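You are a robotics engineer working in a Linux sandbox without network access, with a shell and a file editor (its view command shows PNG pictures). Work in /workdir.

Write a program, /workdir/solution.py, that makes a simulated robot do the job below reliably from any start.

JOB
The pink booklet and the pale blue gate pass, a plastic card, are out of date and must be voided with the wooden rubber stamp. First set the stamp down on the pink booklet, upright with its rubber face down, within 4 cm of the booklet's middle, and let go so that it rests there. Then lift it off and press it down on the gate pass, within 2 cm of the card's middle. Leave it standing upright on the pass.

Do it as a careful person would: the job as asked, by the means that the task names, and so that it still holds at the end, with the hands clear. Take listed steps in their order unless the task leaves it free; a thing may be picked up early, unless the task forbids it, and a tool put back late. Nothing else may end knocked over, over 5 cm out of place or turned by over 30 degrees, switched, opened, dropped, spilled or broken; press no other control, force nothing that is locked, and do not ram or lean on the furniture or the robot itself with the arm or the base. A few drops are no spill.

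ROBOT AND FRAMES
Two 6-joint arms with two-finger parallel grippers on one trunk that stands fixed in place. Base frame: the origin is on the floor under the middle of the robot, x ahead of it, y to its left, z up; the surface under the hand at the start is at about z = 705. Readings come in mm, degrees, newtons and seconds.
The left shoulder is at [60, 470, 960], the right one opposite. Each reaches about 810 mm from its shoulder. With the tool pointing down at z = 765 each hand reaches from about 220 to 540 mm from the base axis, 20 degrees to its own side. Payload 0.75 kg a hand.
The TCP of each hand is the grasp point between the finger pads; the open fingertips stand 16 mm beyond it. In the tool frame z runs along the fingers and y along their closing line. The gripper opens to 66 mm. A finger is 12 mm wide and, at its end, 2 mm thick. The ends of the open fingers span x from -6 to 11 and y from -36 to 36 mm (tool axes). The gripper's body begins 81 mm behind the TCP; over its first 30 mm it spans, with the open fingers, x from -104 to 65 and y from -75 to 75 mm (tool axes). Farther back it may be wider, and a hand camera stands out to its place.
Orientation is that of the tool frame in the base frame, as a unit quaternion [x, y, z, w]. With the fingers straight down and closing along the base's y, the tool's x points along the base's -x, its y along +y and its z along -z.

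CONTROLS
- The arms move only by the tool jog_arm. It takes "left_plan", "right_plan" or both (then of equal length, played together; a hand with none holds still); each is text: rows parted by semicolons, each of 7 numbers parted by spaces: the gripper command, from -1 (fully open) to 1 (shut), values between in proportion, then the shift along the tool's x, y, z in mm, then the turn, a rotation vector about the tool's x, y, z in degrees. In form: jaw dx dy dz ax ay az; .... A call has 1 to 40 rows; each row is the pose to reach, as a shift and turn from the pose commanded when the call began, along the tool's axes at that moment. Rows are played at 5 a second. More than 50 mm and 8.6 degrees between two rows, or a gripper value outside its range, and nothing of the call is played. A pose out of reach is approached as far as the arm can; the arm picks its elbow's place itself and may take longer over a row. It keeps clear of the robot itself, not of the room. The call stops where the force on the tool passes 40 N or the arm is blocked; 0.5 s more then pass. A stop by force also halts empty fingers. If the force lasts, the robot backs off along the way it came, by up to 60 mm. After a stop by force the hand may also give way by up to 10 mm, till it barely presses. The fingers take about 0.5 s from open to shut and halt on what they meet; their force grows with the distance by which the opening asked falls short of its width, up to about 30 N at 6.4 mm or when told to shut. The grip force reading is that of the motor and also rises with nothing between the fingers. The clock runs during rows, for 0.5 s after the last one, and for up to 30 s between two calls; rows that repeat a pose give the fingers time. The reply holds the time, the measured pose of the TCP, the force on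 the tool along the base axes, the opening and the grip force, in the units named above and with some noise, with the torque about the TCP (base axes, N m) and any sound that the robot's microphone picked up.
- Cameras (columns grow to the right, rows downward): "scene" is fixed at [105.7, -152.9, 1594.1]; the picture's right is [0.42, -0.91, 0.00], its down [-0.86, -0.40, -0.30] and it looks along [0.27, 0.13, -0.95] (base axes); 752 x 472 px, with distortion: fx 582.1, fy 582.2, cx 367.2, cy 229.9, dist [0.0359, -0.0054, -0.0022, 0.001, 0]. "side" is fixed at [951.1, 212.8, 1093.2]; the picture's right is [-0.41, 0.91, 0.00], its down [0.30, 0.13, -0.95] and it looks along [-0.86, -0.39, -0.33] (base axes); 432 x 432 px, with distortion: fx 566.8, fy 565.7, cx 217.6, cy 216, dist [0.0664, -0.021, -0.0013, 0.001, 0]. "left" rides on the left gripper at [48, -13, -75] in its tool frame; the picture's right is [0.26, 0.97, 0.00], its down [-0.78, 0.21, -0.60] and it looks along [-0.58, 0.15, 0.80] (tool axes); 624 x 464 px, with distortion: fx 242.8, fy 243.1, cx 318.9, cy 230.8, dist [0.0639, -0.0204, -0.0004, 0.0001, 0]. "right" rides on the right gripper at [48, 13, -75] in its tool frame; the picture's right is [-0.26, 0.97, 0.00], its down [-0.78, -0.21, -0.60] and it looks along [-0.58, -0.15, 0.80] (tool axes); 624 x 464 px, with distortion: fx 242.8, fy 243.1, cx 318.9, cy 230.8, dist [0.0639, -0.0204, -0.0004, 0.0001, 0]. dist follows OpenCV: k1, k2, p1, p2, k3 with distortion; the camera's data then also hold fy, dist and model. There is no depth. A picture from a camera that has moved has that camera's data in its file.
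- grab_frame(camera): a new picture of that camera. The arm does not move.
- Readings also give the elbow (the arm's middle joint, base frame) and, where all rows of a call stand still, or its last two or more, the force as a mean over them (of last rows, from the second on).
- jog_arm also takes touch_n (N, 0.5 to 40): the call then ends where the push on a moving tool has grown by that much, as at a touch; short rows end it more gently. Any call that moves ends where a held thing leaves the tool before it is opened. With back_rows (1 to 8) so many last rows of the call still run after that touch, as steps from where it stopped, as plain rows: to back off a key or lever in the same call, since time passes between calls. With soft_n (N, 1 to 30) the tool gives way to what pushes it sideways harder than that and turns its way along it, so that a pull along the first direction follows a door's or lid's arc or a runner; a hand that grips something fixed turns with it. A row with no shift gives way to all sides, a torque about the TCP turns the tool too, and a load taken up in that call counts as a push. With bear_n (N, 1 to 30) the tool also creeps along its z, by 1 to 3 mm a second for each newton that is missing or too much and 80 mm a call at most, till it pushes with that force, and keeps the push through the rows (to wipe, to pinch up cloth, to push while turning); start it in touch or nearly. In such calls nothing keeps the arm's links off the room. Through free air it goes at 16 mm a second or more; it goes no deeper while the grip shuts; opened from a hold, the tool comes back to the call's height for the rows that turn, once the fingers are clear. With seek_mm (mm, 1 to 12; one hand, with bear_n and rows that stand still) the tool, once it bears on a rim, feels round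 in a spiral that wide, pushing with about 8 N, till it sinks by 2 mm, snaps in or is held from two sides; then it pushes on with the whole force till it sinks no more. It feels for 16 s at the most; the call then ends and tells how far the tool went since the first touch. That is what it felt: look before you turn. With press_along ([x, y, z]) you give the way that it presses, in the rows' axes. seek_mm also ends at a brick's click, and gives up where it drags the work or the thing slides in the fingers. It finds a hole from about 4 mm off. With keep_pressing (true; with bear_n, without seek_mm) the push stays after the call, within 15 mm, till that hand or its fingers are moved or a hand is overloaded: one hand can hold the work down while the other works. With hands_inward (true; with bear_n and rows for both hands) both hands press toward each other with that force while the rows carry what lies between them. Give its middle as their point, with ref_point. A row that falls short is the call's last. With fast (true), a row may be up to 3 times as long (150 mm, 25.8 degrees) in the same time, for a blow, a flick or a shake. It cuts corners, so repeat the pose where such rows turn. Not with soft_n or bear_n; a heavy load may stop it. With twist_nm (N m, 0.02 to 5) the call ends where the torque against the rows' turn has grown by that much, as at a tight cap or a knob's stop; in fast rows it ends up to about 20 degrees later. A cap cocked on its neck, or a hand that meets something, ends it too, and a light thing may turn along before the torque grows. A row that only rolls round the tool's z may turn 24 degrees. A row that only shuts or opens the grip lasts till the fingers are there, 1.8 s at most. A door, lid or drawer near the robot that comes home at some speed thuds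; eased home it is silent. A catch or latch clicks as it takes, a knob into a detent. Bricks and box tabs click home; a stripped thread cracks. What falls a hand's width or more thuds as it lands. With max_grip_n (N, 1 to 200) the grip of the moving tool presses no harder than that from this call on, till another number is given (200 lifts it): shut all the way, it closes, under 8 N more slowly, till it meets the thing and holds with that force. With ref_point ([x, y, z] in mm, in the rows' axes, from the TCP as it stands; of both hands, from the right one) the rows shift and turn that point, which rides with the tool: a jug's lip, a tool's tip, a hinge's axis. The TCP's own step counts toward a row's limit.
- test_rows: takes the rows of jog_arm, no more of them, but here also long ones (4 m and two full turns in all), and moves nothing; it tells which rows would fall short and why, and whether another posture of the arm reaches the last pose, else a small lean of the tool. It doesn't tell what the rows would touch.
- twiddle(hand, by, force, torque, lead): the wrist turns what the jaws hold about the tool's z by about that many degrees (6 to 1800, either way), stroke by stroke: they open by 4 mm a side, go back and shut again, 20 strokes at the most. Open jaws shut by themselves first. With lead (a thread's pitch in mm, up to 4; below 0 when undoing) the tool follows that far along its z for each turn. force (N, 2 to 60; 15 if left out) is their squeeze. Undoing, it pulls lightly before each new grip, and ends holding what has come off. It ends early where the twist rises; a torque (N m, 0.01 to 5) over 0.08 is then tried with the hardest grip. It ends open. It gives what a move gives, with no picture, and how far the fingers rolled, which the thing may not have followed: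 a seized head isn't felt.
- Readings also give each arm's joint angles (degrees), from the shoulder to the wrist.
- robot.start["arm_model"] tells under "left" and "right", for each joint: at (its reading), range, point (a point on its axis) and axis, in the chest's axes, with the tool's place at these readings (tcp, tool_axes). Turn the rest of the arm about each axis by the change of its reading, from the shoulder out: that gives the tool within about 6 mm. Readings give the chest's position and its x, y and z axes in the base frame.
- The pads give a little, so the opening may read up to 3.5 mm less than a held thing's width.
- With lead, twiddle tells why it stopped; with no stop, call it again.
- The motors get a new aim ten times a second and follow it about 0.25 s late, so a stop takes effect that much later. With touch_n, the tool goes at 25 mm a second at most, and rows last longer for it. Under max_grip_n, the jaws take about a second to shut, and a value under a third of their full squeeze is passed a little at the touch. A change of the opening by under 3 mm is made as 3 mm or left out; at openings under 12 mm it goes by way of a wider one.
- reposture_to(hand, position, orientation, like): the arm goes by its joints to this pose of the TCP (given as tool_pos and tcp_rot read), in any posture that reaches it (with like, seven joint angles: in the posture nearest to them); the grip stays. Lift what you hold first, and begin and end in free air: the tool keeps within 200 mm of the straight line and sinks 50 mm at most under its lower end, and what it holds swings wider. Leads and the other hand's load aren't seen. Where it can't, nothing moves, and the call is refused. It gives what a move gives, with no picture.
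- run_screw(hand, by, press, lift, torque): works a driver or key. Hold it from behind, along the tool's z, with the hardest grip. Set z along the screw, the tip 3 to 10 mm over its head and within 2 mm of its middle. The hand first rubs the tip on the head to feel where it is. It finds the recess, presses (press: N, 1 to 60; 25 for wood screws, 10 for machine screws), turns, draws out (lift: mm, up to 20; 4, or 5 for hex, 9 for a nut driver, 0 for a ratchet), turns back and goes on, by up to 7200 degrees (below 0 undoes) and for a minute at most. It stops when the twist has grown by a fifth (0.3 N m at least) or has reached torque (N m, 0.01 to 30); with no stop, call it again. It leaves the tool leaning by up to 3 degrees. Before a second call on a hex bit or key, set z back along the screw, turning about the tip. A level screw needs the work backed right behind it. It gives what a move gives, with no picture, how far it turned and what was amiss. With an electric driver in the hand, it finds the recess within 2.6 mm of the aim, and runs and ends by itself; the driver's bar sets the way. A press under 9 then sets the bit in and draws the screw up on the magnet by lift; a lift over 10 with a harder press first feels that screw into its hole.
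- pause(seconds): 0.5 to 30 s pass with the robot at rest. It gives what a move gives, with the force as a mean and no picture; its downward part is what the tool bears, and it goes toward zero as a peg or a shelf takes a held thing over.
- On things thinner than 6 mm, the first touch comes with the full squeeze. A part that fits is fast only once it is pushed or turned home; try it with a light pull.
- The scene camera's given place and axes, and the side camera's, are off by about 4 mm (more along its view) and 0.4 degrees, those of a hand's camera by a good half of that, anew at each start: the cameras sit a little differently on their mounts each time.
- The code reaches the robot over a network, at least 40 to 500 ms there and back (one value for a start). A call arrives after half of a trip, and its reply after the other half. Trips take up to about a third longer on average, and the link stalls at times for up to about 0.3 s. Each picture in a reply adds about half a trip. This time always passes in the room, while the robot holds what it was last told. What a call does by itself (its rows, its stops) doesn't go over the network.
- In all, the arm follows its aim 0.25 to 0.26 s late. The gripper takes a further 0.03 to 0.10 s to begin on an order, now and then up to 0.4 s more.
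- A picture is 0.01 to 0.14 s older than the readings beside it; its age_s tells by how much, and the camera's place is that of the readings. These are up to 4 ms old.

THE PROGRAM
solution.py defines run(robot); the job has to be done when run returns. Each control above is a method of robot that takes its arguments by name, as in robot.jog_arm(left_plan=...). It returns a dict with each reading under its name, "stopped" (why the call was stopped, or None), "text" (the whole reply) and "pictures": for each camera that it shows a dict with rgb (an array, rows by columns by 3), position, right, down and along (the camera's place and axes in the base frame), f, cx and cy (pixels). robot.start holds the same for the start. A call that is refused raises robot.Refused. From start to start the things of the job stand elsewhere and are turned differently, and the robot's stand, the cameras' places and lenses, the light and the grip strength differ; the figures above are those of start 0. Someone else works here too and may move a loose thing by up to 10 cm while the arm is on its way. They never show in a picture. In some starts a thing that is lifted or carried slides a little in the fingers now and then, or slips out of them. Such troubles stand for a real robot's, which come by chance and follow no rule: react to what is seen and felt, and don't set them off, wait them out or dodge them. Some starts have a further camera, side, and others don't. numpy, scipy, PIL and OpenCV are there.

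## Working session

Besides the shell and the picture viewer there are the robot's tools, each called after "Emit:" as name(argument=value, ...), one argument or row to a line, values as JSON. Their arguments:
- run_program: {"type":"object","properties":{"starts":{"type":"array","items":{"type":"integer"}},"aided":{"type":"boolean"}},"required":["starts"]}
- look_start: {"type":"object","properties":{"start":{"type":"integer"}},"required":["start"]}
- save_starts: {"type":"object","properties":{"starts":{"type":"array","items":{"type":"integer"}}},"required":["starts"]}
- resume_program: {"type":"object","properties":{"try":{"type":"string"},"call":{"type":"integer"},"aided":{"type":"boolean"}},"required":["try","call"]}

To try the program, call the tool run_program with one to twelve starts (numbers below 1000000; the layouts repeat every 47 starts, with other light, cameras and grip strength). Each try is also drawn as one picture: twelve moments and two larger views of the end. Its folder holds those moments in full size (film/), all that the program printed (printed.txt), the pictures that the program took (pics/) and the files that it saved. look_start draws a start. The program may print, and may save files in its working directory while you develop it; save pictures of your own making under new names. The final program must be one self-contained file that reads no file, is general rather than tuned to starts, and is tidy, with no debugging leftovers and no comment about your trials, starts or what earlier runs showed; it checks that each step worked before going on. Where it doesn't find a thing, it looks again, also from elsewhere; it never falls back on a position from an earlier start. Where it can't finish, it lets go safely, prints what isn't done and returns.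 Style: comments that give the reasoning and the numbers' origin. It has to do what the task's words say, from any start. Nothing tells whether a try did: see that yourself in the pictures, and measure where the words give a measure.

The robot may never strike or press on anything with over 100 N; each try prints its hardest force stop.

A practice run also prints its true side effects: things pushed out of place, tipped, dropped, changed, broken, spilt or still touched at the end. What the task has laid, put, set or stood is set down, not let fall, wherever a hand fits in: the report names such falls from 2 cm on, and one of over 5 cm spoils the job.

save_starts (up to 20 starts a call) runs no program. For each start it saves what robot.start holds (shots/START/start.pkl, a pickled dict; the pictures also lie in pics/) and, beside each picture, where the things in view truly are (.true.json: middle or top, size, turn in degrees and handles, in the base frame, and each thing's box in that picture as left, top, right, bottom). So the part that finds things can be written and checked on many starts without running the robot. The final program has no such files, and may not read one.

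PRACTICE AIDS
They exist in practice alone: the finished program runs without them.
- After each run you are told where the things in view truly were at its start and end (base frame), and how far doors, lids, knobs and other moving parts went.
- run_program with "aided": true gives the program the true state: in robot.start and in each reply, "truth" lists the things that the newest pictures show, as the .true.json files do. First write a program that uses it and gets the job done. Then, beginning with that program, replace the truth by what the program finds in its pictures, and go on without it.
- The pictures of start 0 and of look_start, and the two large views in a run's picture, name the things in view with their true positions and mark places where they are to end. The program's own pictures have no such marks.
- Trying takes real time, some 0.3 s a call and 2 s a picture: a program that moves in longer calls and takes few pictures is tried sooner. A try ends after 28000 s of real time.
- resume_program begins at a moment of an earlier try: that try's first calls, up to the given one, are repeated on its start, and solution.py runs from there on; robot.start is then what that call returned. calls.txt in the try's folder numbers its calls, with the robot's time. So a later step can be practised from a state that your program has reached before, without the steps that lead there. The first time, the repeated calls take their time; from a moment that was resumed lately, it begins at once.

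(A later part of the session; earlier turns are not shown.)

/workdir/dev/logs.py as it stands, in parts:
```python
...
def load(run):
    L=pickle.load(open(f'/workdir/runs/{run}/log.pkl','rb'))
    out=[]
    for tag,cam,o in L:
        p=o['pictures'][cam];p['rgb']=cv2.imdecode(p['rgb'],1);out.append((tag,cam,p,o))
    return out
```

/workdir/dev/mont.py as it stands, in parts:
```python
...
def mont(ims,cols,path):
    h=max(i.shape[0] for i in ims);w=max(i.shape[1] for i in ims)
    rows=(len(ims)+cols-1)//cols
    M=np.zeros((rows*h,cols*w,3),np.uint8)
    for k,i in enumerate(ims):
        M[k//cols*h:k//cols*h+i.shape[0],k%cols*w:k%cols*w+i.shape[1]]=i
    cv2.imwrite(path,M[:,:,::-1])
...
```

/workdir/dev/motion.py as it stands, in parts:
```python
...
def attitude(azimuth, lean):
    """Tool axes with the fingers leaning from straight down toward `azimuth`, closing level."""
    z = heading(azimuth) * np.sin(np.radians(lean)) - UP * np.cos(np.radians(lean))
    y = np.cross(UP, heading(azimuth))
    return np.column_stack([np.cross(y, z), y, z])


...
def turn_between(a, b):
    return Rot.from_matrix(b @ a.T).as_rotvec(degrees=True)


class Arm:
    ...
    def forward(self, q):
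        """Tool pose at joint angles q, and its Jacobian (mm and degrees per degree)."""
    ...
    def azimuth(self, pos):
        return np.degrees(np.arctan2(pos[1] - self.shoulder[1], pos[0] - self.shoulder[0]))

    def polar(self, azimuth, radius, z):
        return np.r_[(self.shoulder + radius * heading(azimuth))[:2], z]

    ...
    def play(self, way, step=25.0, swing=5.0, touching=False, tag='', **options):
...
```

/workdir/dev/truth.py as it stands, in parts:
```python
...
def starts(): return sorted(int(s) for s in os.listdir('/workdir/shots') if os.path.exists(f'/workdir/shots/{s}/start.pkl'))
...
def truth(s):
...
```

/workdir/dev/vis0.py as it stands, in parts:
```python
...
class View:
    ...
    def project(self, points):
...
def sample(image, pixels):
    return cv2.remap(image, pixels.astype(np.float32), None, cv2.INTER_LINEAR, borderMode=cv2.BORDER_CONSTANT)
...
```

```bash
cd /workdir; cat dev/aided2.py; cat dev/vis0.py
```

```text
import pickle
GZ=61
def run(robot):
    try: job(robot)
    finally:
        pickle.dump(LOG,open('log.pkl','wb'));open('trace.txt','w').write('\n'.join(TXT))
def job(robot):
    T={t['name']:t for t in robot.start['truth']}
    L,R=Arm(robot,'left'),Arm(robot,'right')
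    def snap(cam,tag):
        o=robot.grab_frame(camera=cam);o=dict(o);o['reading']={k:v for k,v in R.reply.items() if k not in('truth','pictures')}
        T.update({t['name']:t for t in o['truth']});o['T']=dict(T)
        p=o['pictures'][cam];p=dict(p);p['rgb']=cv2.imencode('.png',p['rgb'])[1];o['pictures']={cam:p}
        LOG.append((tag,cam,o));s=T['rubber stamp']
        say('   SNAP',tag,cam,'inhand',(np.array(s['handles'][0])-R.pos).round(0),[(t['name'][:2],t['centre'],t['yaw'],t['tilt']) for t in o['truth'] if t['name'] in('rubber stamp','pink booklet','expired gate pass')])
    az=L.azimuth(L.pos);r=L.reach(L.pos)
    L.play([(L.polar(az,r,1140),attitude(az,30)),(L.polar(az,380,1150),attitude(az,20)),(L.polar(-5,300,1150),attitude(-5,10))],32,7)
    R.play([(R.polar(10,300,980),attitude(10,15))],32,7)
    snap('scene','survey')
    def bk(): return np.array(T['pink booklet']['centre'])+[-15,18,1]
    def clear(p):
        b=T['pink booklet'];u=turn([0,0,b['yaw']]).T@(p-b['centre']);d=np.maximum(np.abs(u[:2])-[95,47.5],0)
        return min(np.linalg.norm(d),b['centre'][1]-14-p[1])
    tilt=np.clip(np.degrees(np.arcsin(np.clip((R.reach(bk())-545)/200,0,1))),40,66)
    def att(p): return attitude(R.azimuth(p),tilt)
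    def knob(): return np.array(T['rubber stamp']['handles'][0])+[0,0,GZ-61]
    def pick(name,first):
        for k in range(3):
            st=knob();A=att(st);h=heading(R.azimuth(st))
            if first:
                R.play([(st-70*h+UP*110,attitude(R.azimuth(st),25))]);snap('right',name+'_high')
                if np.linalg.norm(knob()-st)>6: continue
            R.go(st-55*h+15*UP,A,20,4,name+'_pre');snap('right',name+'_pre')
            if np.linalg.norm(knob()-st)<6: break
        R.go(st,A,10,1.5,name+'_at');snap('right',name+'_at')
        R.grip(1,name+'_shut');snap('right',name+'_shut')
    def lost():
        return np.linalg.norm(knob()-R.pos)>25
    def place(name,goal,press):
        R.go(R.pos+UP*18,R.rot,6,6,name+'_lift');snap('right',name+'_lift')
        if lost(): return
        g=goal();top=g+UP*(GZ+18)
        if name=='bk':
            p=R.pos.copy();d=(top-p)*[1,1,0];d/=np.linalg.norm(d)
            while clear(p+5*d)>55: p+=5*d
            R.play([(p,att(p))],15,tag='low');snap('right',name+'_gate')
            if lost(): return
            p[2]=top[2]+5;R.play([(p,att(p))],12,tag='rise');snap('right',name+'_far');snap('scene',name+'_far')
        else:
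            p=g.copy();h=heading(R.azimuth(g))
            while clear(p)<55: p-=5*h
            d=(R.pos-p)*[1,1,0];d/=np.linalg.norm(d)
            while clear(p+5*d)>55: p+=5*d
            p[2]=R.pos[2]+4;R.play([(p,att(p))],15,tag='off');snap('right',name+'_gate')
            if lost(): return
            p[2]=top[2];R.play([(p,att(p))],12,tag='sink');snap('right',name+'_far');snap('scene',name+'_far')
        if lost(): return
        g=goal();A=att(g)
        R.go(g+UP*(GZ+16),A,15,3,name+'_hover');snap('right',name+'_hover');snap('scene',name+'_hover')
        if lost(): return
        for dz in (4,0,-4,-8)+press:
            R.play([(g+UP*(GZ+dz),A)],4,touching=True,tag=f'{name}_down{dz}')
        snap('right',name+'_down')
        R.grip(-1,name+'_open');R.lag[:]=0
        h=heading(R.azimuth(g))
        R.play([(R.pos-55*h+15*UP,A)],10,tag='back');snap('right',name+'_back');snap('scene',name+'_back')
        return True
    pick('p1',True)
    if place('bk',bk,()):
        pick('p2',False);place('cd',lambda:np.array(T['expired gate pass']['centre']),(-12,))
    R.jaw=-1
    R.play([(R.pos+UP*100,R.rot)]);R.play([(R.polar(10,300,980),attitude(10,15))],32,7);snap('scene','end')
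import cv2, numpy as np
from motion import turn, turn_between, UP, heading, attitude
class View:
    def __init__(self, picture):
        self.rgb = picture["rgb"].astype(np.float32)
        self.lens = picture
        self.origin = np.array(picture["position"], float)
        u,_,vt=np.linalg.svd(np.array([picture["right"], picture["down"], picture["along"]], float))
        self.axes = u@vt
        log = np.log(cv2.GaussianBlur(self.rgb, (0, 0), 0.7) + 8)
        self.light = log.mean(axis=2)
        red, yellow = log[..., 0] - log[..., 1], log[..., 1] - log[..., 2]
        white = (np.abs(red) < 0.15) & (np.abs(yellow - 0.1) < 0.3) & (self.light > 4.6) & (self.rgb.max(axis=2) < 250)
        self.red, self.yellow = (c - (np.median(c[white]) if white.any() else 0) for c in (red, yellow))
        self.wood = np.clip((self.yellow - 0.15) / 0.25, 0, 1) * np.clip((self.red - 0.05) / 0.1, 0, 1)
    def project(self, points):
        q = (points - self.origin) @ self.axes.T
        depth = np.maximum(q[..., 2], 1.0)
        x, y = np.clip(q[..., 0] / depth, -1.9, 1.9), np.clip(q[..., 1] / depth, -1.9, 1.9)
        k1, k2, p1, p2 = self.lens["dist"][:4]
        r2 = np.minimum(x * x + y * y, 3.0)
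        radial = 1 + k1 * r2 + k2 * r2 * r2
        u = x * radial + 2 * p1 * x * y + p2 * (r2 + 2 * x * x)
        v = y * radial + 2 * p2 * x * y + p1 * (r2 + 2 * y * y)
        return np.stack([self.lens["f"] * u + self.lens["cx"], self.lens["fy"] * v + self.lens["cy"]], axis=-1)
def sample(image, pixels):
    return cv2.remap(image, pixels.astype(np.float32), None, cv2.INTER_LINEAR, borderMode=cv2.BORDER_CONSTANT)
def lathe(profile):
    a = np.linspace(0, 2 * np.pi, 32, endpoint=False)
    return np.array([[r * np.cos(t), r * np.sin(t), z] for z, r in profile for t in a])
def slab(hx, hy, z0, z1, r):
    a = np.radians([0, 45, 90])
    return np.array([[sx * (hx - r + r * np.cos(t)), sy * (hy - r + r * np.sin(t)), z] for sx in (-1, 1) for sy in (-1, 1) for t in a for z in (z0, z1)])
```

```bash
cd /workdir; cat dev/vis1.py; cat dev/truth.py dev/logs.py dev/mont.py dev/tr.sh
```

```text
from vis0 import *
def block(top,b):
    return np.vstack([slab(31,16,4+b,top-b,b),slab(31-.3*b,16-.3*b,4+.3*b,top-.3*b,.7*b),slab(31-b,16-b,4,top,.1)])
def parts(s):
    top,b,r0,r1,r2,r3,r4,r5,r6,r7=s
    return [block(top,b),lathe([(top,r0),(36,r1)]),lathe([(36,r1),(46,r2),(54,r3),(60,r4),(66,r5),(70,r6),(73,r7),(78,0)])]
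S0=np.array([17,3,8.7,7.3,11.5,15,16.2,15.5,13.5,9.5])
PARTS=parts(S0)
def outline(view,rot,foot,P=None,spacing=3.0):
    hulls=[];out=[]
    P=P or PARTS
    for part in P:
        px=view.project(part@rot.T+foot).astype(np.float32)
        idx=cv2.convexHull(px,returnPoints=False)[:,0];hulls.append((px[idx],idx))
    for k,(px,idx) in enumerate(hulls):
        nxt=np.roll(np.arange(len(idx)),-1);edge=px[nxt]-px;length=np.linalg.norm(edge,axis=1)+1e-9
        run=np.r_[0,np.cumsum(length)];at=np.arange(0,run[-1],spacing)
        i=np.searchsorted(run,at,side='right')-1;share=((at-run[i])/length[i])[:,None]
        pts=px[i]+share*edge[i];nrm=edge[i][:,::-1]*[1,-1]/length[i,None]
        keep=np.ones(len(at),bool)
        for j,(other,_) in enumerate(hulls):
            if j!=k:
                e=np.roll(other,-1,0)-other;n=e[:,::-1]*[1,-1];n/=np.linalg.norm(n,axis=1)[:,None]+1e-9
                keep&=(pts@n.T-(other*n).sum(1)).max(1)>0.7
        out.append((k,idx[i][keep],idx[nxt[i]][keep],share[keep],nrm[keep]))
    return out
def pts3(out,P): return np.vstack([P[k][a]*(1-s)+P[k][b]*s for k,a,b,s,n in out])
def edges(view,px,nrm,R):
    t=np.arange(-R-3,R+3.01,0.5);line=px[:,None]+t[:,None]*nrm[:,None]
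    ch=[sample(c,line) for c in (view.wood,view.yellow,view.red,view.light)]
    d=[c[:,4:-8]-c[:,8:-4] for c in ch]
    inside=(ch[0][:,:-12]+ch[0][:,2:-10])/2
    st=np.minimum(np.sqrt(np.maximum(d[1],0)**2+d[2]**2*.5+d[3]**2*.3),9)
    st=st/(st+0.25)*(0.15+inside)*np.exp(-0.5*(t[6:-6]/(R*1.0))**2)
    i=st.argmax(1);h,w=view.wood.shape
    ok=(px>3).all(1)&(px<[w-4,h-4]).all(1)
    return t[6:-6][i],st.max(1)*ok
def fit(view,rot,foot,P=None,sig_rot=(5,5,30),ranges=(12,12,8,8,5,5,3,3,3)):
    P=P or PARTS;rot0=rot;mid=np.array([0,0,40.])
    for R in ranges:
        out=outline(view,rot,foot,P);X=pts3(out,P);nrm=np.vstack([o[4] for o in out])
        W=X@rot.T+foot;px=view.project(W);off,st=edges(view,px,nrm,R);st=st*(X[:,2]>8)
        arm=(X-mid)@rot.T
        G=np.stack([((view.project(W+e*.1)-px)*nrm).sum(1)/.1 for e in np.eye(3)],1)
        J=np.hstack([G,np.radians(np.cross(arm,G))]);x=np.zeros(6)
        pri=np.diag(np.r_[[1/30]*3,1/np.array(sig_rot,float)]**2);x0=np.r_[0,0,0,turn_between(rot,rot0)]
        for sc in (R,R/2,R/4,R/5):
            w=st**2/(1+((J@x-off)/max(sc,.8))**2)**2/(R/3)**2*.3
            x=np.linalg.solve(J.T@(w[:,None]*J)+pri,J.T@(w*off)+pri@x0)
        c=foot+rot@mid+x[:3];rot=turn(x[3:])@rot;foot=c-rot@mid
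    return rot,foot,dict(out=out,px=px,nrm=nrm,off=off,st=st,X=X,q=(st*(np.abs(off)<1.6)).sum()/max(1,(st>0).sum()))
def draw(view,info,z=2,pad=25):
    px=info['px'];lo=np.maximum(px.min(0)-pad,0).astype(int);hi=(px.max(0)+pad).astype(int)
    im=view.rgb[lo[1]:hi[1],lo[0]:hi[0]].astype(np.uint8);z=min(300/im.shape[0],300/im.shape[1])
    im=cv2.resize(im,None,fx=z,fy=z,interpolation=cv2.INTER_CUBIC)
    for p,s in zip(px,info['st']): cv2.circle(im,tuple(((p-lo+.5)*z-.5).astype(int)),1,(0,255,0) if s>0.3 else (0,80,255),-1)
    return im
def truepose(t):
    return turn([0,0,t['yaw']]),np.array(t['centre'])-[0,0,39]
def coarse(view,rot,foot,R=45):
    P=[view.project(p@rot.T+foot) for p in PARTS];a=np.vstack(P);lo=np.floor(a.min(0))-10;size=(np.ceil(a.max(0))+10-lo).astype(int)
    m=np.zeros(size[::-1],np.uint8)
    for p in P: cv2.fillConvexPoly(m,cv2.convexHull(np.round(p-lo).astype(np.int32)),1)
    T=m.astype(np.float32)-cv2.GaussianBlur(m.astype(np.float32),(0,0),4)
    u,v=np.meshgrid(np.arange(size[0]+2*R)+lo[0]-R,np.arange(size[1]+2*R)+lo[1]-R)
    res=cv2.matchTemplate(sample(view.wood,np.dstack([u,v])),T,cv2.TM_CCORR);_,s,_,l=cv2.minMaxLoc(res)
    c=foot+rot@[0,0,40];d=np.array(l)-R;p0=view.project(c)
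    J=np.stack([view.project(c+e)-p0 for e in np.eye(3)],1)
    return foot+np.linalg.pinv(J)@d
import json,pickle,numpy as np,os
def starts(): return sorted(int(s) for s in os.listdir('/workdir/shots') if os.path.exists(f'/workdir/shots/{s}/start.pkl'))
def load(s): return pickle.load(open(f'/workdir/shots/{s}/start.pkl','rb'))
def truth(s):
    T={}
    for c in ['scene','left','right','side']:
        p=f'/workdir/shots/{s}/pics/000_{c}.true.json'
        if os.path.exists(p):
            for t in json.load(open(p))['things']:
                T.setdefault(t['name'],dict(t,cams=''))['cams']+=c[:2]+' '
    return T
import pickle,cv2,numpy as np
def load(run):
    L=pickle.load(open(f'/workdir/runs/{run}/log.pkl','rb'))
    out=[]
    for tag,cam,o in L:
        p=o['pictures'][cam];p['rgb']=cv2.imdecode(p['rgb'],1);out.append((tag,cam,p,o))
    return out
import pickle,sys,cv2,numpy as np
def load(s): return pickle.load(open(f'/workdir/shots/{s}/start.pkl','rb'))
def mont(ims,cols,path):
    h=max(i.shape[0] for i in ims);w=max(i.shape[1] for i in ims)
    rows=(len(ims)+cols-1)//cols
    M=np.zeros((rows*h,cols*w,3),np.uint8)
    for k,i in enumerate(ims):
        M[k//cols*h:k//cols*h+i.shape[0],k%cols*w:k%cols*w+i.shape[1]]=i
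    cv2.imwrite(path,M[:,:,::-1])
if __name__=='__main__':
    cam=sys.argv[1];ss=list(map(int,sys.argv[3:]))
    ims=[]
    for s in ss:
        d=load(s)
        if cam not in d['pictures']: continue
        im=d['pictures'][cam]['rgb'].copy()
        cv2.putText(im,str(s),(5,25),0,0.9,(255,255,0),2)
        ims.append(im)
    mont(ims,3,sys.argv[2])
#!/bin/bash
# compact trace view
sed "s/\.0\b//g; s/, ('pi.*//; s/\[('ru', //; s/  */ /g; s/\[ /[/g; s/\. / /g; s/\.\]/]/g" /workdir/runs/$1/trace.txt | cut -c1-${2:-210}
```

View /workdir/start0/pics/000_scene.png

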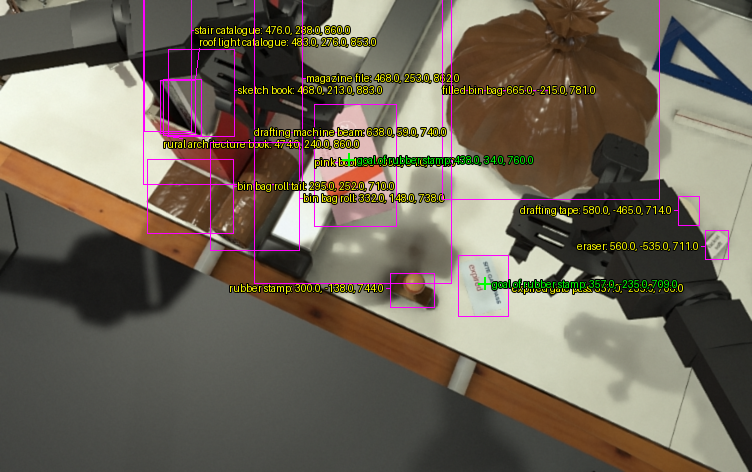

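```bash
cd /workdir/dev; ./tr.sh 007_start10 190; ls ../runs/007_start10 ../runs/007_start10/film; cat ../shots/0/pics/000_scene.true.json | head -c 2500
```

```text
 t 5.2 p [356.5 444.2 1150.8] err [-2.4 0.2 0.8] lag [0.8 1.2 -1 0.4] F [-10.3, 0.7, -11.1] gap 66 0.1 
 t 7.9 p [354.4 -416.5 979.3] err [-1 1.3 -0.7] lag [0.1 -1 0.4 -0.4] F [13, 3.2, 2.9] gap 66 0.1 
 SNAP survey scene inhand [-4 276 -213] [350, -141, 744], -90, 0)
 t 11.4 p [304.8 -195.5 875.7] err [1.1 -2 -0.3] lag [0.3 0.8 -0.8 -0.1] F [-6, -9.1, 2.6] gap 66 0.1 
 SNAP p1_high right inhand [45 54 -110] [350, -141, 744], -90, 0)
p1_pre t 14.4 p [315.2 -181.6 781 ] err [1.6 0.7 0 ] lag [0.3 1.1 -0.3 -1.3] F [-2.5, -4.8, 11.2] gap 66 0 
 SNAP p1_pre right inhand [35 41 -15] [350, -141, 744], -90, 0)
p1_at t 16.5 p [348.4 -139.9 764.3] err [-1.6 1.1 -1.7] lag [0.3 0.5 -0.4 0.8] F [-7.4, -5.7, 9.1] gap 66 0 
p1_at t 17.5 p [348.8 -142.4 762.1] err [-1.2 -1.4 -3.9] lag [0.4 -1.4 0.5 0.1] F [3.2, 3.1, -16.3] gap 66 0 
p1_at t 18.5 p [350.4 -142.2 766.1] err [0.4 -1.2 0.1] lag [0.4 -1.5 0.4 -0 ] F [6.4, 4.3, -12.6] gap 66 0.1 
 SNAP p1_at right inhand [-0 1 -0] [350, -141, 744], -90, 0)
p1_shut t 20.3 p [350.3 -141.7 767.5] moved [-0.1 0.5 1.4] F [4.4, 5.6, -7.9] gap 28 33.2 
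 SNAP p1_shut right inhand [-2 2 -2] [349, -140, 744], -89, 1)
bk_lift t 21.9 p [349.5 -142.2 784.3] err [-0.8 -0.5 -1.2] lag [0.2 -1.7 0.5 0.9] F [4.1, 4.7, -17] gap 28 33.3 
 SNAP bk_lift right inhand [-2 1 -1] [348, -141, 761], -89, 1)
low t 24.9 p [410 -7.6 784.1] err [2.4 -3.7 -0.2] lag [0.5 0.8 -0.9 0.6] F [-7.3, -10.8, 7] gap 27.8 33.4 
 SNAP bk_gate right inhand [-2 2 -0] [408, -6, 762], -83, 1)
rise t 26.8 p [406.4 -5.5 838.4] err [-1.2 -1.6 -2.6] lag [0.4 -1.6 0.3 -0.1] F [8.5, 10.6, -12] gap 27.8 33.2 
 SNAP bk_far right inhand [-2 0 -0] [404, -5, 816], -83, 0)
 SNAP bk_far scene inhand [-2 0 -0] [404, -5, 816], -83, 0)
bk_hover t 30.4 p [473.2 149.4 831.2] err [0.2 -2.6 -2.8] lag [0.5 0.8 -1.4 0.7] F [-18.6, -20.1, 6.1] gap 27.8 33.2 
bk_hover t 31.2 p [473.6 152.9 833.4] err [0.6 0.9 -0.6] lag [0.4 0.5 -0.2 0.2] F [-20.2, -20, 6.6] gap 27.8 33.1 
 SNAP bk_hover right inhand [-3 0 -0] [472, 153, 812], -80, 1)
 SNAP bk_hover scene inhand [-3 0 -0] [472, 153, 812], -80, 1)
bk_down4 t 32.8 p [471.8 152.9 823.1] err [-1.2 0.9 1.1] lag [0.3 0.8 -0.1 -0.9] F [-9.6, -12.4, 7] gap 27.8 33 
bk_down0 t 34.2 p [471.9 153.6 817.7] err [-1.1 1.6 -0.3] lag [0.2 0.5 0.1 -0.4] F [-14.9, -20.8, 10.1] gap 27.8 32.9 
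bk_down-4 t 35.4 p [473.6 152.6 818.2] err [0.6 0.6 4.2] lag [0.2 1 0.1 0.3] F [-4.4, -8.5, 6.1] gap 27.8 33.2 
bk_down-8 t 36.9 p [473.3 154.9 817.5] err [0.3 2.9 7.5] lag [0.2 1.2 -0.1 -0 ] F [-10.8, -21.8, 10.1] gap 27.8 33.4 
 SNAP bk_down right inhand [-2 1 0] [471, 156, 796], -79, 2)
bk_open t 38.9 p [473.5 155.1 817.5] moved [0.2 0.2 0 ] F [1.5, 0.7, 0] gap 66 0.1 
back t 40.9 p [443.8 106.5 821.7] err [0.7 -2.8 -10.8] lag [0.1 -3 0.6 -0.2] F [14.3, 18.3, -10.1] gap 66 0 
 SNAP bk_back right inhand [29 50 -4] [473, 156, 796], -79, 0)
 SNAP bk_back scene inhand [29 50 -4] [473, 156, 796], -79, 0)
p2_pre t 42.3 p [442.6 110.7 832.7] err [-0.1 0.6 -0.3] lag [0.1 -2.5 -0.5 0.5] F [-1.8, -2, -8.1] gap 66 0.1 
 SNAP p2_pre right inhand [30 45 -15] [473, 156, 796], -79, 0)
p2_at t 44.4 p [469.9 157.7 814.1] err [-3.1 1.7 -3.9] lag [-0.2 0.2 -0.2 0.3] F [-19, -20.5, 7.8] gap 66 0 
p2_at t 45.5 p [472.8 155.5 814.2] err [-0.2 -0.5 -3.8] lag [-0.1 -2.4 0.7 -0.4] F [16.6, 19.4, -10.4] gap 66 0.1 
p2_at t 46.5 p [473.3 155.8 816.4] err [0.3 -0.2 -1.6] lag [-0.1 -2.6 0.7 -0.2] F [16.5, 20.9, -10.6] gap 66 0 
 SNAP p2_at right inhand [-0 0 2] [473, 156, 796], -79, 0)
p2_shut t 48 p [473.1 155.9 816.9] moved [-0.2 0.1 0.5] F [15.1, 21.8, -4.5] gap 28 32.8 
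 SNAP p2_shut right inhand [-1 1 1] [472, 157, 796], -79, 0)
cd_lift t 49.6 p [472.1 155.8 832.5] err [-1 -0.1 -2.4] lag [-0.2 -2.5 0.6 0.2] F [14.5, 22.6, -12.4] gap 28 32.7 
 SNAP cd_lift right inhand [-1 0 0] [471, 156, 811], -79, 0)
off t 52.9 p [486 -7.9 842.4] err [1 1.6 5.9] lag [-0.2 -2 0.7 -0.2] F [11.6, 14, -10.1] gap 28 33 
 SNAP cd_gate right inhand [-2 1 1] [484, -7, 821], -88, 1)
sink t 54.8 p [485.3 -9.1 786.4] err [0.3 0.4 1.4] lag [-0.1 0.7 -0.6 -0 ] F [-9.2, -10.1, 8.5] gap 28 33 
 SNAP cd_far right inhand [-2 2 -0] [483, -7, 764], -88, 1)
 SNAP cd_far scene inhand [-1 2 -0] [483, -7, 764], -88, 1)
cd_hover t 58.2 p [496.5 -161.4 785.2] err [-0.5 2.6 2.2] lag [-0.4 -1.7 0.6 0 ] F [10.4, 8.1, -13.3] gap 28 32.7 
cd_hover t 59.3 p [496.5 -165.3 781.2] err [-0.5 -1.3 -1.8] lag [-0.3 0.4 0.5 0.7] F [1.1, -0.3, 2.8] gap 28 33.3 
 SNAP cd_hover right inhand [-2 0 -1] [495, -165, 758], -101, 0)
 SNAP cd_hover scene inhand [-2 0 -1] [495, -165, 758], -101, 0)
cd_down4 t 61 p [499.1 -164.6 773 ] err [2.1 -0.6 2 ] lag [-0.2 0.7 -0.4 -0.1] F [-7.6, -5.8, 10.9] gap 28 32.9 
cd_down0 t 62 p [497.7 -162.8 767.9] err [0.7 1.2 0.9] lag [-0.4 0.6 -0.2 0.1] F [-8.3, -6.1, 9.7] gap 28 32.8 
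cd_down-4 t 63 p [497.6 -161.2 767.6] err [0.6 2.8 4.6] lag [-0.6 1 -0.2 0.3] F [-10.2, -5.7, 10.4] gap 28 32.6 
cd_down-8 t 64.3 p [499.6 -160.2 767.5] err [2.6 3.8 8.5] lag [-0.6 1.7 0.1 0.7] F [-10.3, -6.4, 15.1] gap 28 32.8 
cd_down-12 t 65.7 p [502.1 -159.9 767.6] err [5.1 4.1 12.6] lag [-0.7 2.6 0.5 1.3] F [-12.6, -6.4, 23.7] gap 28 32.7 
 SNAP cd_down right inhand [-2 1 -1] [500, -159, 745], -100, 1)
cd_open t 67.2 p [497.3 -168 745.4] moved [-4.8 -8.1 -22.2] F [0, 1.9, 3.7] gap 66 0 
back t 69.2 p [450.1 -201.1 753.6] err [-2.1 -1.6 -6.8] lag [-0.1 -2.2 0.6 -0.6] F [7.5, 5.5, -13.7] gap 66 0.1 
 SNAP cd_back right inhand [50 42 13] [500, -159, 745], -100, 0)
 SNAP cd_back scene inhand [50 42 13] [500, -159, 745], -100, 0)
 t 71.4 p [447.4 -202.1 853.9] err [-2.7 -1 0.3] lag [-0.2 -1.1 0.1 -0 ] F [9.1, 5.1, -11.3] gap 66 0.2 
 t 74 p [354.4 -416.6 978.3] err [-1 1.2 -1.7] lag [-0 -0.8 -1.3 1.2] F [1.9, 1.3, -10] gap 66 0.1 
 SNAP end scene inhand [146 258 -211] [500, -159, 745], -100, 0)
../runs/007_start10:
calls.txt
film
film.png
log.pkl
pics
printed.txt
solution.py
trace.txt

../runs/007_start10/film:
00_0s.png
01_8s.png
02_14s.png
03_27s.png
04_27s.png
05_37s.png
06_41s.png
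07_53s.png
08_55s.png
09_66s.png
10_70s.png
11_74s.png
{"time_s": 0.0, "things": [{"name": "rubber stamp", "centre": [300.0, -138.0, 744.0], "size": [62.0, 32.0, 78.0], "yaw": -90.0, "tilt": 0, "foot_top_z": [705.0, 783.0], "handles": [[300.0, -138.0, 766.0]], "box": [390, 273, 434, 307]}, {"name": "pink booklet", "centre": [438.0, 34.0, 756.0], "size": [190.0, 95.0, 2.0], "yaw": -138.0, "tilt": 0, "foot_top_z": [755.0, 757.0], "box": [314, 104, 396, 226]}, {"name": "expired gate pass", "centre": [357.0, -235.0, 706.0], "size": [86.0, 54.0, 1.0], "yaw": -140.0, "tilt": 0, "foot_top_z": [705.0, 706.0], "box": [458, 255, 508, 316]}, {"name": "sketch book", "centre": [468.0, 213.0, 883.0], "size": [11.0, 238.0, 350.0], "yaw": -91.0, "tilt": 0, "foot_top_z": [708.0, 1058.0], "box": [168, 49, 234, 136]}, {"name": "rural architecture book", "centre": [474.0, 240.0, 860.0], "size": [14.0, 228.0, 305.0], "yaw": -91.0, "tilt": 0, "foot_top_z": [708.0, 1013.0], "box": [163, 79, 201, 135]}, {"name": "bin bag roll", "centre": [332.0, 148.0, 738.0], "size": [66.0, 160.0, 67.0], "yaw": -93.0, "tilt": 0, "foot_top_z": [705.0, 772.0], "box": [210, 142, 299, 250]}, {"name": "roof light catalogue", "centre": [483.0, 276.0, 853.0], "size": [12.0, 210.0, 290.0], "yaw": -91.0, "tilt": 0, "foot_top_z": [708.0, 998.0], "box": [160, 80, 195, 133]}, {"name": "stair catalogue", "centre": [476.0, 288.0, 860.0], "size": [8.0, 225.0, 305.0], "yaw": -91.0, "tilt": 0, "foot_top_z": [708.0, 1013.0], "box": [144, -17, 191, 131]}, {"name": "magazine file", "centre": [468.0, 253.0, 862.0], "size": [105.0, 250.0, 315.0], "yaw": -91.0, "tilt": 0, "foot_top_z": [705.0, 1020.0], "box": [143, -17, 302, 184]}, {"name": "bin bag roll tail", "centre": [295.0, 252.0, 710.0], "corners": [[340.0, 312.0, 705.0], [255.0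, 317.0, 705.0], [249.0, 197.0, 710.0], [334.0, 192.0, 708.0]], "top_z": 722.0, "own_corners": [[255.0, 317.0, 705.0], [249.0, 197.0, 710.0], [334.0, 192.0, 708.0], [340.0, 312.0, 705.0]], "lies_open": 0.96, "box": [147, 159, 233, 233]}, {"name": "filled bin bag", "centre": [665.0, -215.0, 781.0], "corners": [[801.0, -273.0, 753.0], [703.0, -50.0, 781.0], [514.0, -213.0, 754.0], [620.0, -378.0, 742.0]], "top_z": 967.0, "box": [442, -18, 659, 199]}, {"name": "drafting tape", "centre": [580.0, -465.0, 714.0], "size": [76.0, 76.0, 19.0], "yaw": -90.0, "tilt": 0, "foot_top_z": [705.0, 724.0], "box": [678, 196, 699, 225]}, {"name": "drafting machine beam", "centre": [638.0, 59.0, 740.0], "handles": [[258.0, 60.0, 741.0]], "moves": "slides", "axis"
```

```bash
cd /workdir/dev; ./tr.sh 007_start4 190 | head -20; python3 -c "
from logs import *;from mont import mont
L=load('007_start4')
ims=[p['rgb'] for t,c,p,o in L if t in('p1_high','p1_pre','p1_at','p1_shut')]
mont(ims,2,'m1.png')
for t,c,p,o in L[:5]: print(t,o['reading']['right_joint angles'],o['reading']['right_elbow'],np.round(p['position'],1),p.get('age_s'))
"
```

```text
 t 5.3 p [357.5 443.9 1149.7] err [-1.2 0 -0.3] lag [0.5 1 -1 0.6] F [-9.4, 0.4, -11.5] gap 66 0.1 
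 t 7.8 p [354.7 -417.3 979.9] err [-0.5 0.6 -0.1] lag [0.1 -1 0.5 -0.4] F [13.5, 4.2, 3.1] gap 66 0 
 SNAP survey scene inhand [136 358 -214] [491, -59, 744], -90, 0)
 t 12.3 p [441.3 -110.4 875.2] err [1 -3.1 -0.8] lag [0.4 0.7 -0.7 -0.6] F [-11.2, -11.6, 2.1] gap 66 0 
 SNAP p1_high right inhand [50 51 -109] [491, -59, 744], -90, 0)
p1_pre t 15.1 p [448.2 -95.5 780.4] err [-3 1.4 -0.6] lag [0 0.8 0.5 -1.3] F [2.7, 4.3, 4.3] gap 66 0 
 SNAP p1_pre right inhand [43 36 -14] [491, -59, 744], -90, 0)
p1_at t 17.9 p [490.5 -59.3 764 ] err [-0.5 -0.3 -2 ] lag [0.1 0.6 -0.6 0.5] F [-13, -10.4, 7.5] gap 66 0.1 
p1_at t 19.1 p [492.1 -59.1 767 ] err [1.1 -0.1 1 ] lag [0.1 -1.7 -0.5 0.4] F [0.5, 2.9, -10.4] gap 66 0 
 SNAP p1_at right inhand [16 4 -1] [507, -55, 744], -103, 1)
p1_shut t 21.5 p [493.2 -59.1 768.2] moved [1.1 0 1.2] F [2.8, 1.3, -8.6] gap 0 19.4 
 SNAP p1_shut right inhand [95 14 -47] [566, -48, 721], -81, 89)
bk_lift t 24 p [492.2 -58.9 785.1] err [-1 0.2 -1.1] lag [0.1 -1.9 0.3 0.8] F [10.7, 11.5, -12.7] gap 0 19.5 
 SNAP bk_lift right inhand [96 14 -64] [566, -48, 721], -81, 89)
 t 26.7 p [491.4 -61.7 885.9] err [-0.8 -2.8 0.8] lag [0.2 -1.4 -1.1 0.5] F [-3.4, -0.8, -10] gap 66 0.1 
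 t 30.6 p [353 -416.6 982.5] err [-2.2 1.3 2.5] lag [0.2 -0.4 -1.3 1.1] F [0.6, 0.1, -10.6] gap 66 0.1 
 SNAP end scene inhand [235 372 -262] [566, -48, 721], -81, 89)
survey [9.8, -18.3, 0.0, 125.9, 0.6, 57.6, -0.4] [22.9, -476.0, 1262.9] [ 273.3  109.3 1601.5] 0.102
p1_high [43.4, 25.0, 0.0, 95.0, -0.2, 35.3, 0.2] [191.3, -345.8, 1206.9] [ 378.1 -151.6  924. ] 0.027
p1_pre [44.0, 37.7, 0.0, 112.4, 0.3, -23.0, -0.4] [226.1, -310.0, 1160.9] [ 375.5 -148.5  787.8] 0.044
p1_at [43.6, 45.8, 0.0, 97.5, 0.4, -16.7, -0.2] [246.1, -292.9, 1126.0] [ 418.8 -110.8  774.5] 0.043
p1_shut [43.6, 45.7, 0.0, 97.4, 1.1, -16.6, -1.1] [246.0, -292.9, 1126.9] [ 419.9 -110.7  775.7] 0.019
```

View /workdir/dev/m1.png

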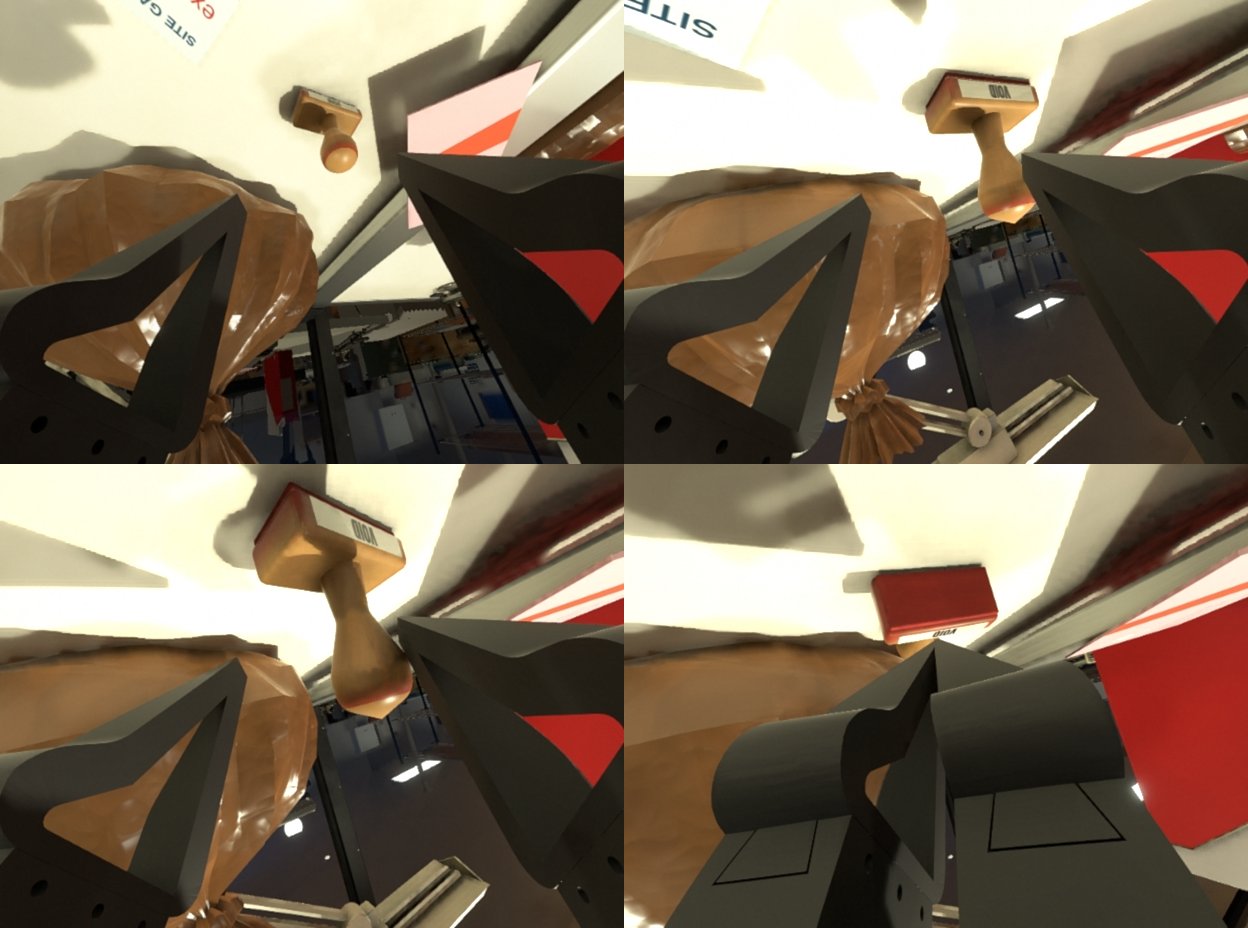

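```bash
cd /workdir/dev; cat > rect.py <<'E'
from vis0 import *;import truth as TR;from mont import mont
import logs
ims=[]
def rect(v,c,hx,hy,z,res=1.5):
    X,Y=np.meshgrid(np.arange(hx,-hx,-res)+c[0],np.arange(hy,-hy,-res)+c[1],indexing='ij')
    return sample(v.rgb,v.project(np.dstack([X,Y,X*0+z]))).astype(np.uint8)
for r in ['007_start10','007_start26','007_start4','007_start5','005_start3']:
    t,c,p,o=logs.load(r)[0];ims.append(rect(View(p),np.array(o['T']['pink booklet']['centre'])+[40,0,0],300,150,756))
for s in [14,15,2,7,33,44,50]:
    ims.append(rect(View(TR.load(s)['pictures']['scene']),np.array(TR.truth(s)['pink booklet']['centre'])+[40,0,0],300,150,756))
mont(ims,6,'m1.png')
d=np.load('tex.npz');print({k:d[k].shape for k in d})
E
python3 rect.py
```

```text
{'card': (450, 600, 3), 'book': (420, 690, 3)}
```

View /workdir/dev/m1.png

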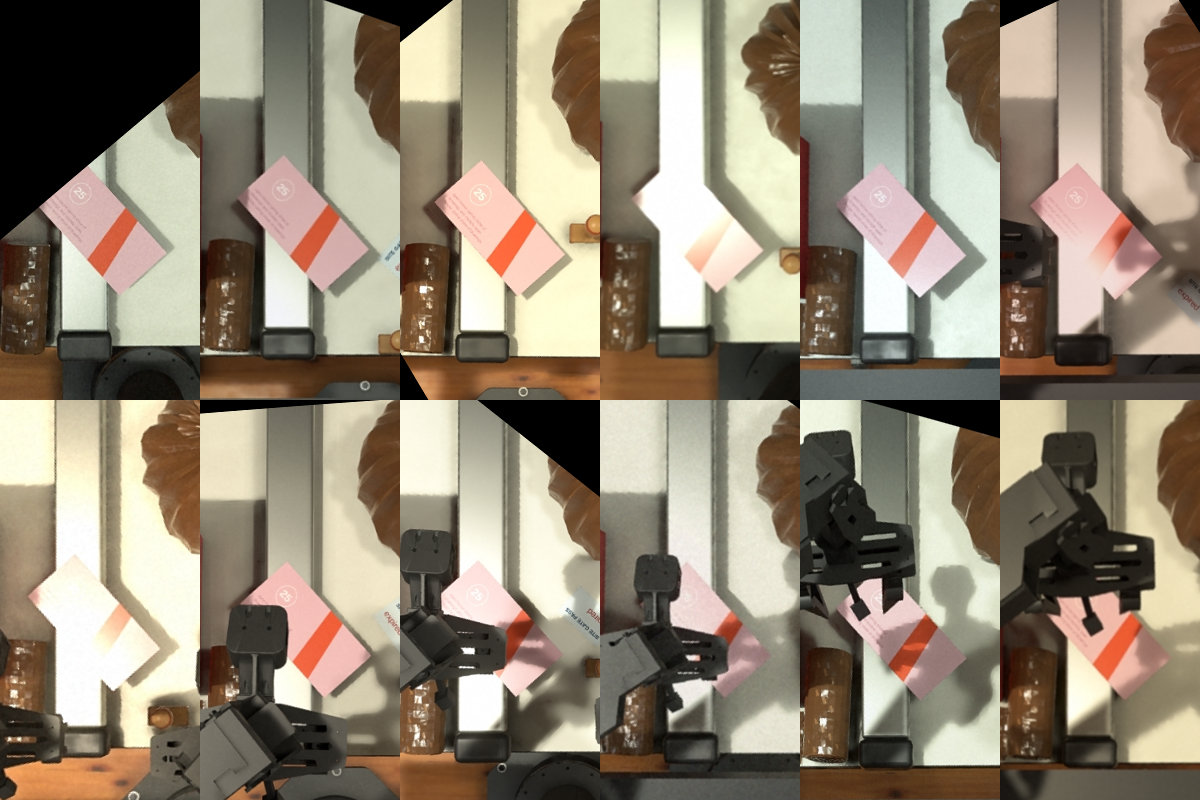

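```bash
cd /workdir/dev; python3 -c "
import numpy as np,cv2;from mont import mont
d=np.load('tex.npz');ims=[np.clip(d[k]*(255 if d[k].max()<3 else 1),0,255).astype(np.uint8) for k in d];mont(ims,2,'m1.png');print([i.shape for i in ims])"
```

```text
[(450, 600, 3), (420, 690, 3)]
```

View /workdir/dev/m1.png

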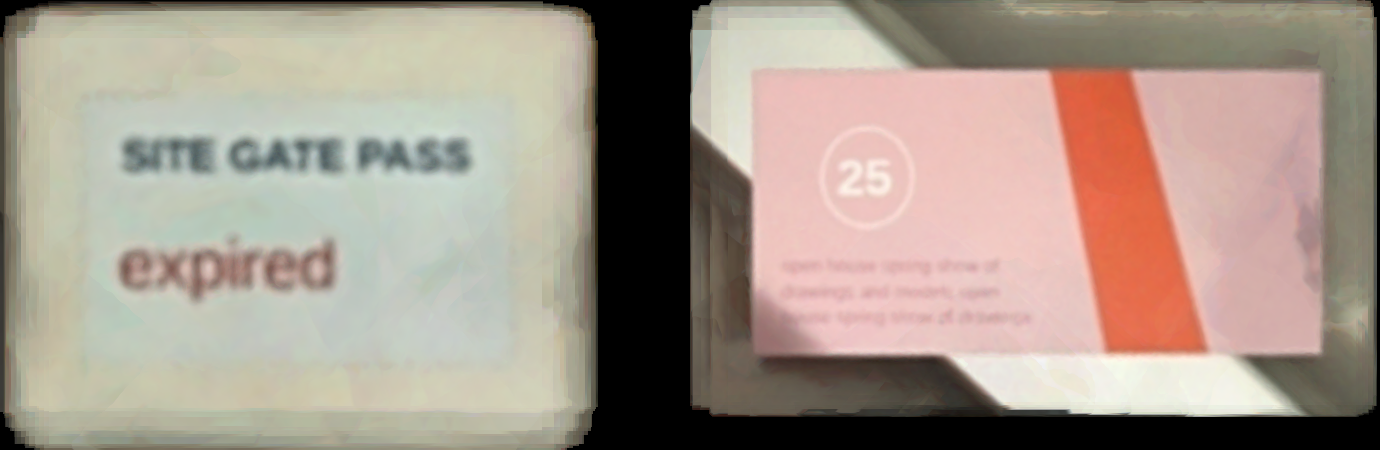

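```bash
cd /workdir/dev; python3 -c "
import truth as TR,numpy as np
for s in range(47):
    if s not in TR.starts(): continue
    T=TR.truth(s)
    try: b,st,c=[np.array(T[k]['centre'][:2]) for k in('pink booklet','rubber stamp','expired gate pass')]
    except KeyError as e: print(s,'missing',e);continue
    r=np.linalg.norm(b+[-15,18]-[60,-470]);l=np.degrees(np.arcsin(np.clip((r-545)/200,0,1)))
    if st[0]<345 or c[0]<345: print(s,b,'lean %.0f'%l,'stamp',st,'card',c)
"
cat > probe.py <<'E'
def run(robot):
    R=Arm(robot,'right')
    R.play([(R.polar(30,380,900),attitude(30,30))],32,7)
    def test(way):
        bp,br,_=R.forward(R.joints+R.lag)
        rows=[[-1,*(br.T@(p-bp)),*(br.T@turn_between(br,r))] for p,r in way]
        return robot.test_rows(right_plan="; ".join(" ".join(f"{v:.2f}" for v in r) for r in rows))
    out=[]
    for y in(-60,-140,-220):
      for lean in(15,30,45,60):
        for off in(0,20):
          line=''
          for x in(220,235,250,265,280,295,310):
            p=np.array([x,y,762.]);A=attitude(R.azimuth(p)+off,lean)
            o=test([(p+[60,0,60],A),(p,A)]);out.append((y,lean,off,x,o['text']))
    import pickle;pickle.dump((out,{k:v for k,v in o.items()}),open('probe.pkl','wb'))
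E
cat motion.py probe.py > ../solution.py
```

```text
0 [438.  34.] lean 27 stamp [ 300. -138.] card [ 357. -235.]
1 [438.  84.] lean 41 stamp [277. -47.] card [ 453. -148.]
3 [388.  34.] lean 19 stamp [ 376. -192.] card [ 309. -215.]
6 [438.  84.] lean 41 stamp [ 491. -112.] card [328. -60.]
8 [438. 134.] lean 61 stamp [ 390. -123.] card [332.  10.]
14 [388.  84.] lean 32 stamp [ 326. -170.] card [279. -63.]
16 [438.  84.] lean 41 stamp [ 312. -141.] card [455. -77.]
19 [438.  34.] lean 27 stamp [ 335. -205.] card [440. -94.]
21 [438.  84.] lean 41 stamp [ 359. -105.] card [340. -10.]
22 [438.  84.] lean 41 stamp [325. -63.] card [ 407. -218.]
23 [438.  84.] lean 41 stamp [ 311. -217.] card [ 387. -183.]
26 [438.  84.] lean 41 stamp [262. -60.] card [412. -76.]
30 [438.  84.] lean 41 stamp [309. -80.] card [ 462. -192.]
31 [438.  84.] lean 41 stamp [280. -14.] card [460. -69.]
32 [388.  84.] lean 32 stamp [ 307. -143.] card [ 384. -203.]
33 [388.  34.] lean 19 stamp [ 359. -141.] card [ 311. -237.]
35 [488. 134.] lean 90 stamp [326.   1.] card [505. -51.]
38 [388.  84.] lean 32 stamp [ 279. -181.] card [ 399. -131.]
40 [438. 134.] lean 61 stamp [261.  39.] card [ 429. -174.]
41 [438.  84.] lean 41 stamp [284. -85.] card [ 346. -204.]
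43 [388.  34.] lean 19 stamp [ 441. -124.] card [ 327. -237.]
44 [438.  84.] lean 41 stamp [ 312. -146.] card [ 443. -131.]
45 [438.  84.] lean 41 stamp [321. -72.] card [ 440. -160.]
46 [388. 134.] lean 49 stamp [295.  -8.] card [ 407. -188.]
```

Emit:
run_program(
  starts=[26],
  aided=true,
)

```text
start 26: the program ran to its end; ended at 31 s after 169 calls; force stops 0; side effects: none; picture: runs/008_start26/film.png
truly, at the start (base frame, mm): rubber stamp middle [262.0, -60.0, 744.0], turned -90.0 degrees; pink booklet middle [438.0, 84.0, 756.0], turned -138.0 degrees; expired gate pass middle [412.0, -76.0, 706.0], turned -42.0 degrees; sketch book middle [468.0, 262.0, 883.0], turned -91.0 degrees; rural architecture book middle [474.0, 290.0, 860.0], turned -91.0 degrees; stove catalogue middle [478.0, 303.0, 858.0], turned -91.0 degrees; ironwork catalogue middle [481.0, 314.0, 855.0], turned -91.0 degrees; roof light catalogue middle [483.0, 326.0, 853.0], turned -91.0 degrees; stair catalogue middle [476.0, 338.0, 860.0], turned -91.0 degrees; magazine file middle [468.0, 303.0, 862.0], turned -91.0 degrees; bin bag roll middle [332.0, 198.0, 738.0], turned -93.0 degrees; casement catalogue middle [481.0, 346.0, 858.0], turned -91.0 degrees; bin bag roll tail middle [295.0, 302.0, 710.0], its own corners [[256.0, 367.0, 705.0], [249.0, 247.0, 710.0], [334.0, 242.0, 708.0], [340.0, 362.0, 705.0]], 96% lying open; filled bin bag middle [665.0, -165.0, 781.0]; drafting machine beam middle [638.0, 108.0, 740.0], slid to 0.0 (shut -420.0, open 20.0); drafting tape middle [580.0, -415.0, 714.0], turned -90.0 degrees
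truly, at the end (base frame, mm): rubber stamp middle [262.0, -60.0, 744.0], turned -90.0 degrees; pink booklet middle [438.0, 84.0, 756.0], turned -138.0 degrees; expired gate pass middle [412.0, -76.0, 706.0], turned -42.0 degrees; sketch book middle [468.0, 262.0, 883.0], turned -91.0 degrees; rural architecture book middle [474.0, 290.0, 860.0], turned -91.0 degrees; stove catalogue middle [478.0, 303.0, 858.0], turned -91.0 degrees; ironwork catalogue middle [481.0, 314.0, 855.0], turned -91.0 degrees; roof light catalogue middle [483.0, 326.0, 853.0], turned -91.0 degrees; stair catalogue middle [476.0, 338.0, 860.0], turned -91.0 degrees; magazine file middle [468.0, 303.0, 862.0], turned -91.0 degrees; bin bag roll middle [332.0, 198.0, 738.0], turned -93.0 degrees; casement catalogue middle [481.0, 346.0, 858.0], turned -91.0 degrees; drafting tape middle [580.0, -415.0, 714.0], turned -90.0 degrees; filled bin bag middle [665.0, -165.0, 781.0]; bin bag roll tail middle [295.0, 302.0, 710.0], its own corners [[256.0, 367.0, 705.0], [249.0, 247.0, 710.0], [334.0, 242.0, 708.0], [340.0, 362.0, 705.0]], 96% lying open; eraser middle [560.0, -485.0, 711.0], turned -20.0 degrees
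truly, parts that move: drafting machine beam slides from -420 (shut) to 20 (open) mm: 0 at the start, 0 to 0 on the way, 0 at the end
```

```bash
cd /workdir/dev; python3 -c "
import pickle
out,o=pickle.load(open('../runs/008_start26/probe.pkl','rb'))
print({k:(v if k!='truth' else 0) for k,v in o.items()});print(out[0][4]);print(out[6][4])
import collections
D=collections.OrderedDict()
for y,l,off,x,t in out: D.setdefault((y,off),collections.OrderedDict()).setdefault(l,[]).append('#' if 'body' in t else ('?' if 'short' in t and 'no row' not in t.lower() else '.'))
for k,v in D.items(): print(k,{l:''.join(s) for l,s in v.items()})
"
```

```text
{'stopped': None, 'text': "right hand would fall short: row 1, 2 (row 1: the arm can't take that pose from this posture; short by 74.0 mm and 32.0 degrees; another posture of the arm reaches the last pose)", 'right hand would fall short': "row 1, 2 (row 1: the arm can't take that pose from this posture; short by 74.0 mm and 32.0 degrees; another posture of the arm reaches the last pose)", 'truth': 0, 'pictures': {}}
right hand would fall short: row 2 (row 2: the arm would meet the robot's body; short by 32.0 mm and 0.0 degrees; no clear posture reaches the last pose from here; it does with the tool turned by [-12.0, 27.0, 6.0] degrees about the base axes)
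every row is in reach
(-60, 0) {15: '###....', 30: '###....', 45: '##?????', 60: '???????'}
(-60, 20) {15: '##.....', 30: '##.....', 45: '###....', 60: '###....'}
(-140, 0) {15: '###....', 30: '???????', 45: '#??????', 60: '???????'}
(-140, 20) {15: '##.....', 30: '###....', 45: '###....', 60: '##????.'}
(-220, 0) {15: '###....', 30: '#??????', 45: '???????', 60: '???????'}
(-220, 20) {15: '###....', 30: '###....', 45: '###?...', 60: '???????'}
```

```bash
cd /workdir/dev; python3 -c "
from logs import *;from mont import mont
L=load('007_start26');ims=[p['rgb'] for t,c,p,o in L if t in('survey','p1_high')]
import truth as TR
for s in (40,35): ims.append(TR.load(s)['pictures']['scene']['rgb'])
mont(ims,2,'m1.png')"
```

```text
(no output)
```

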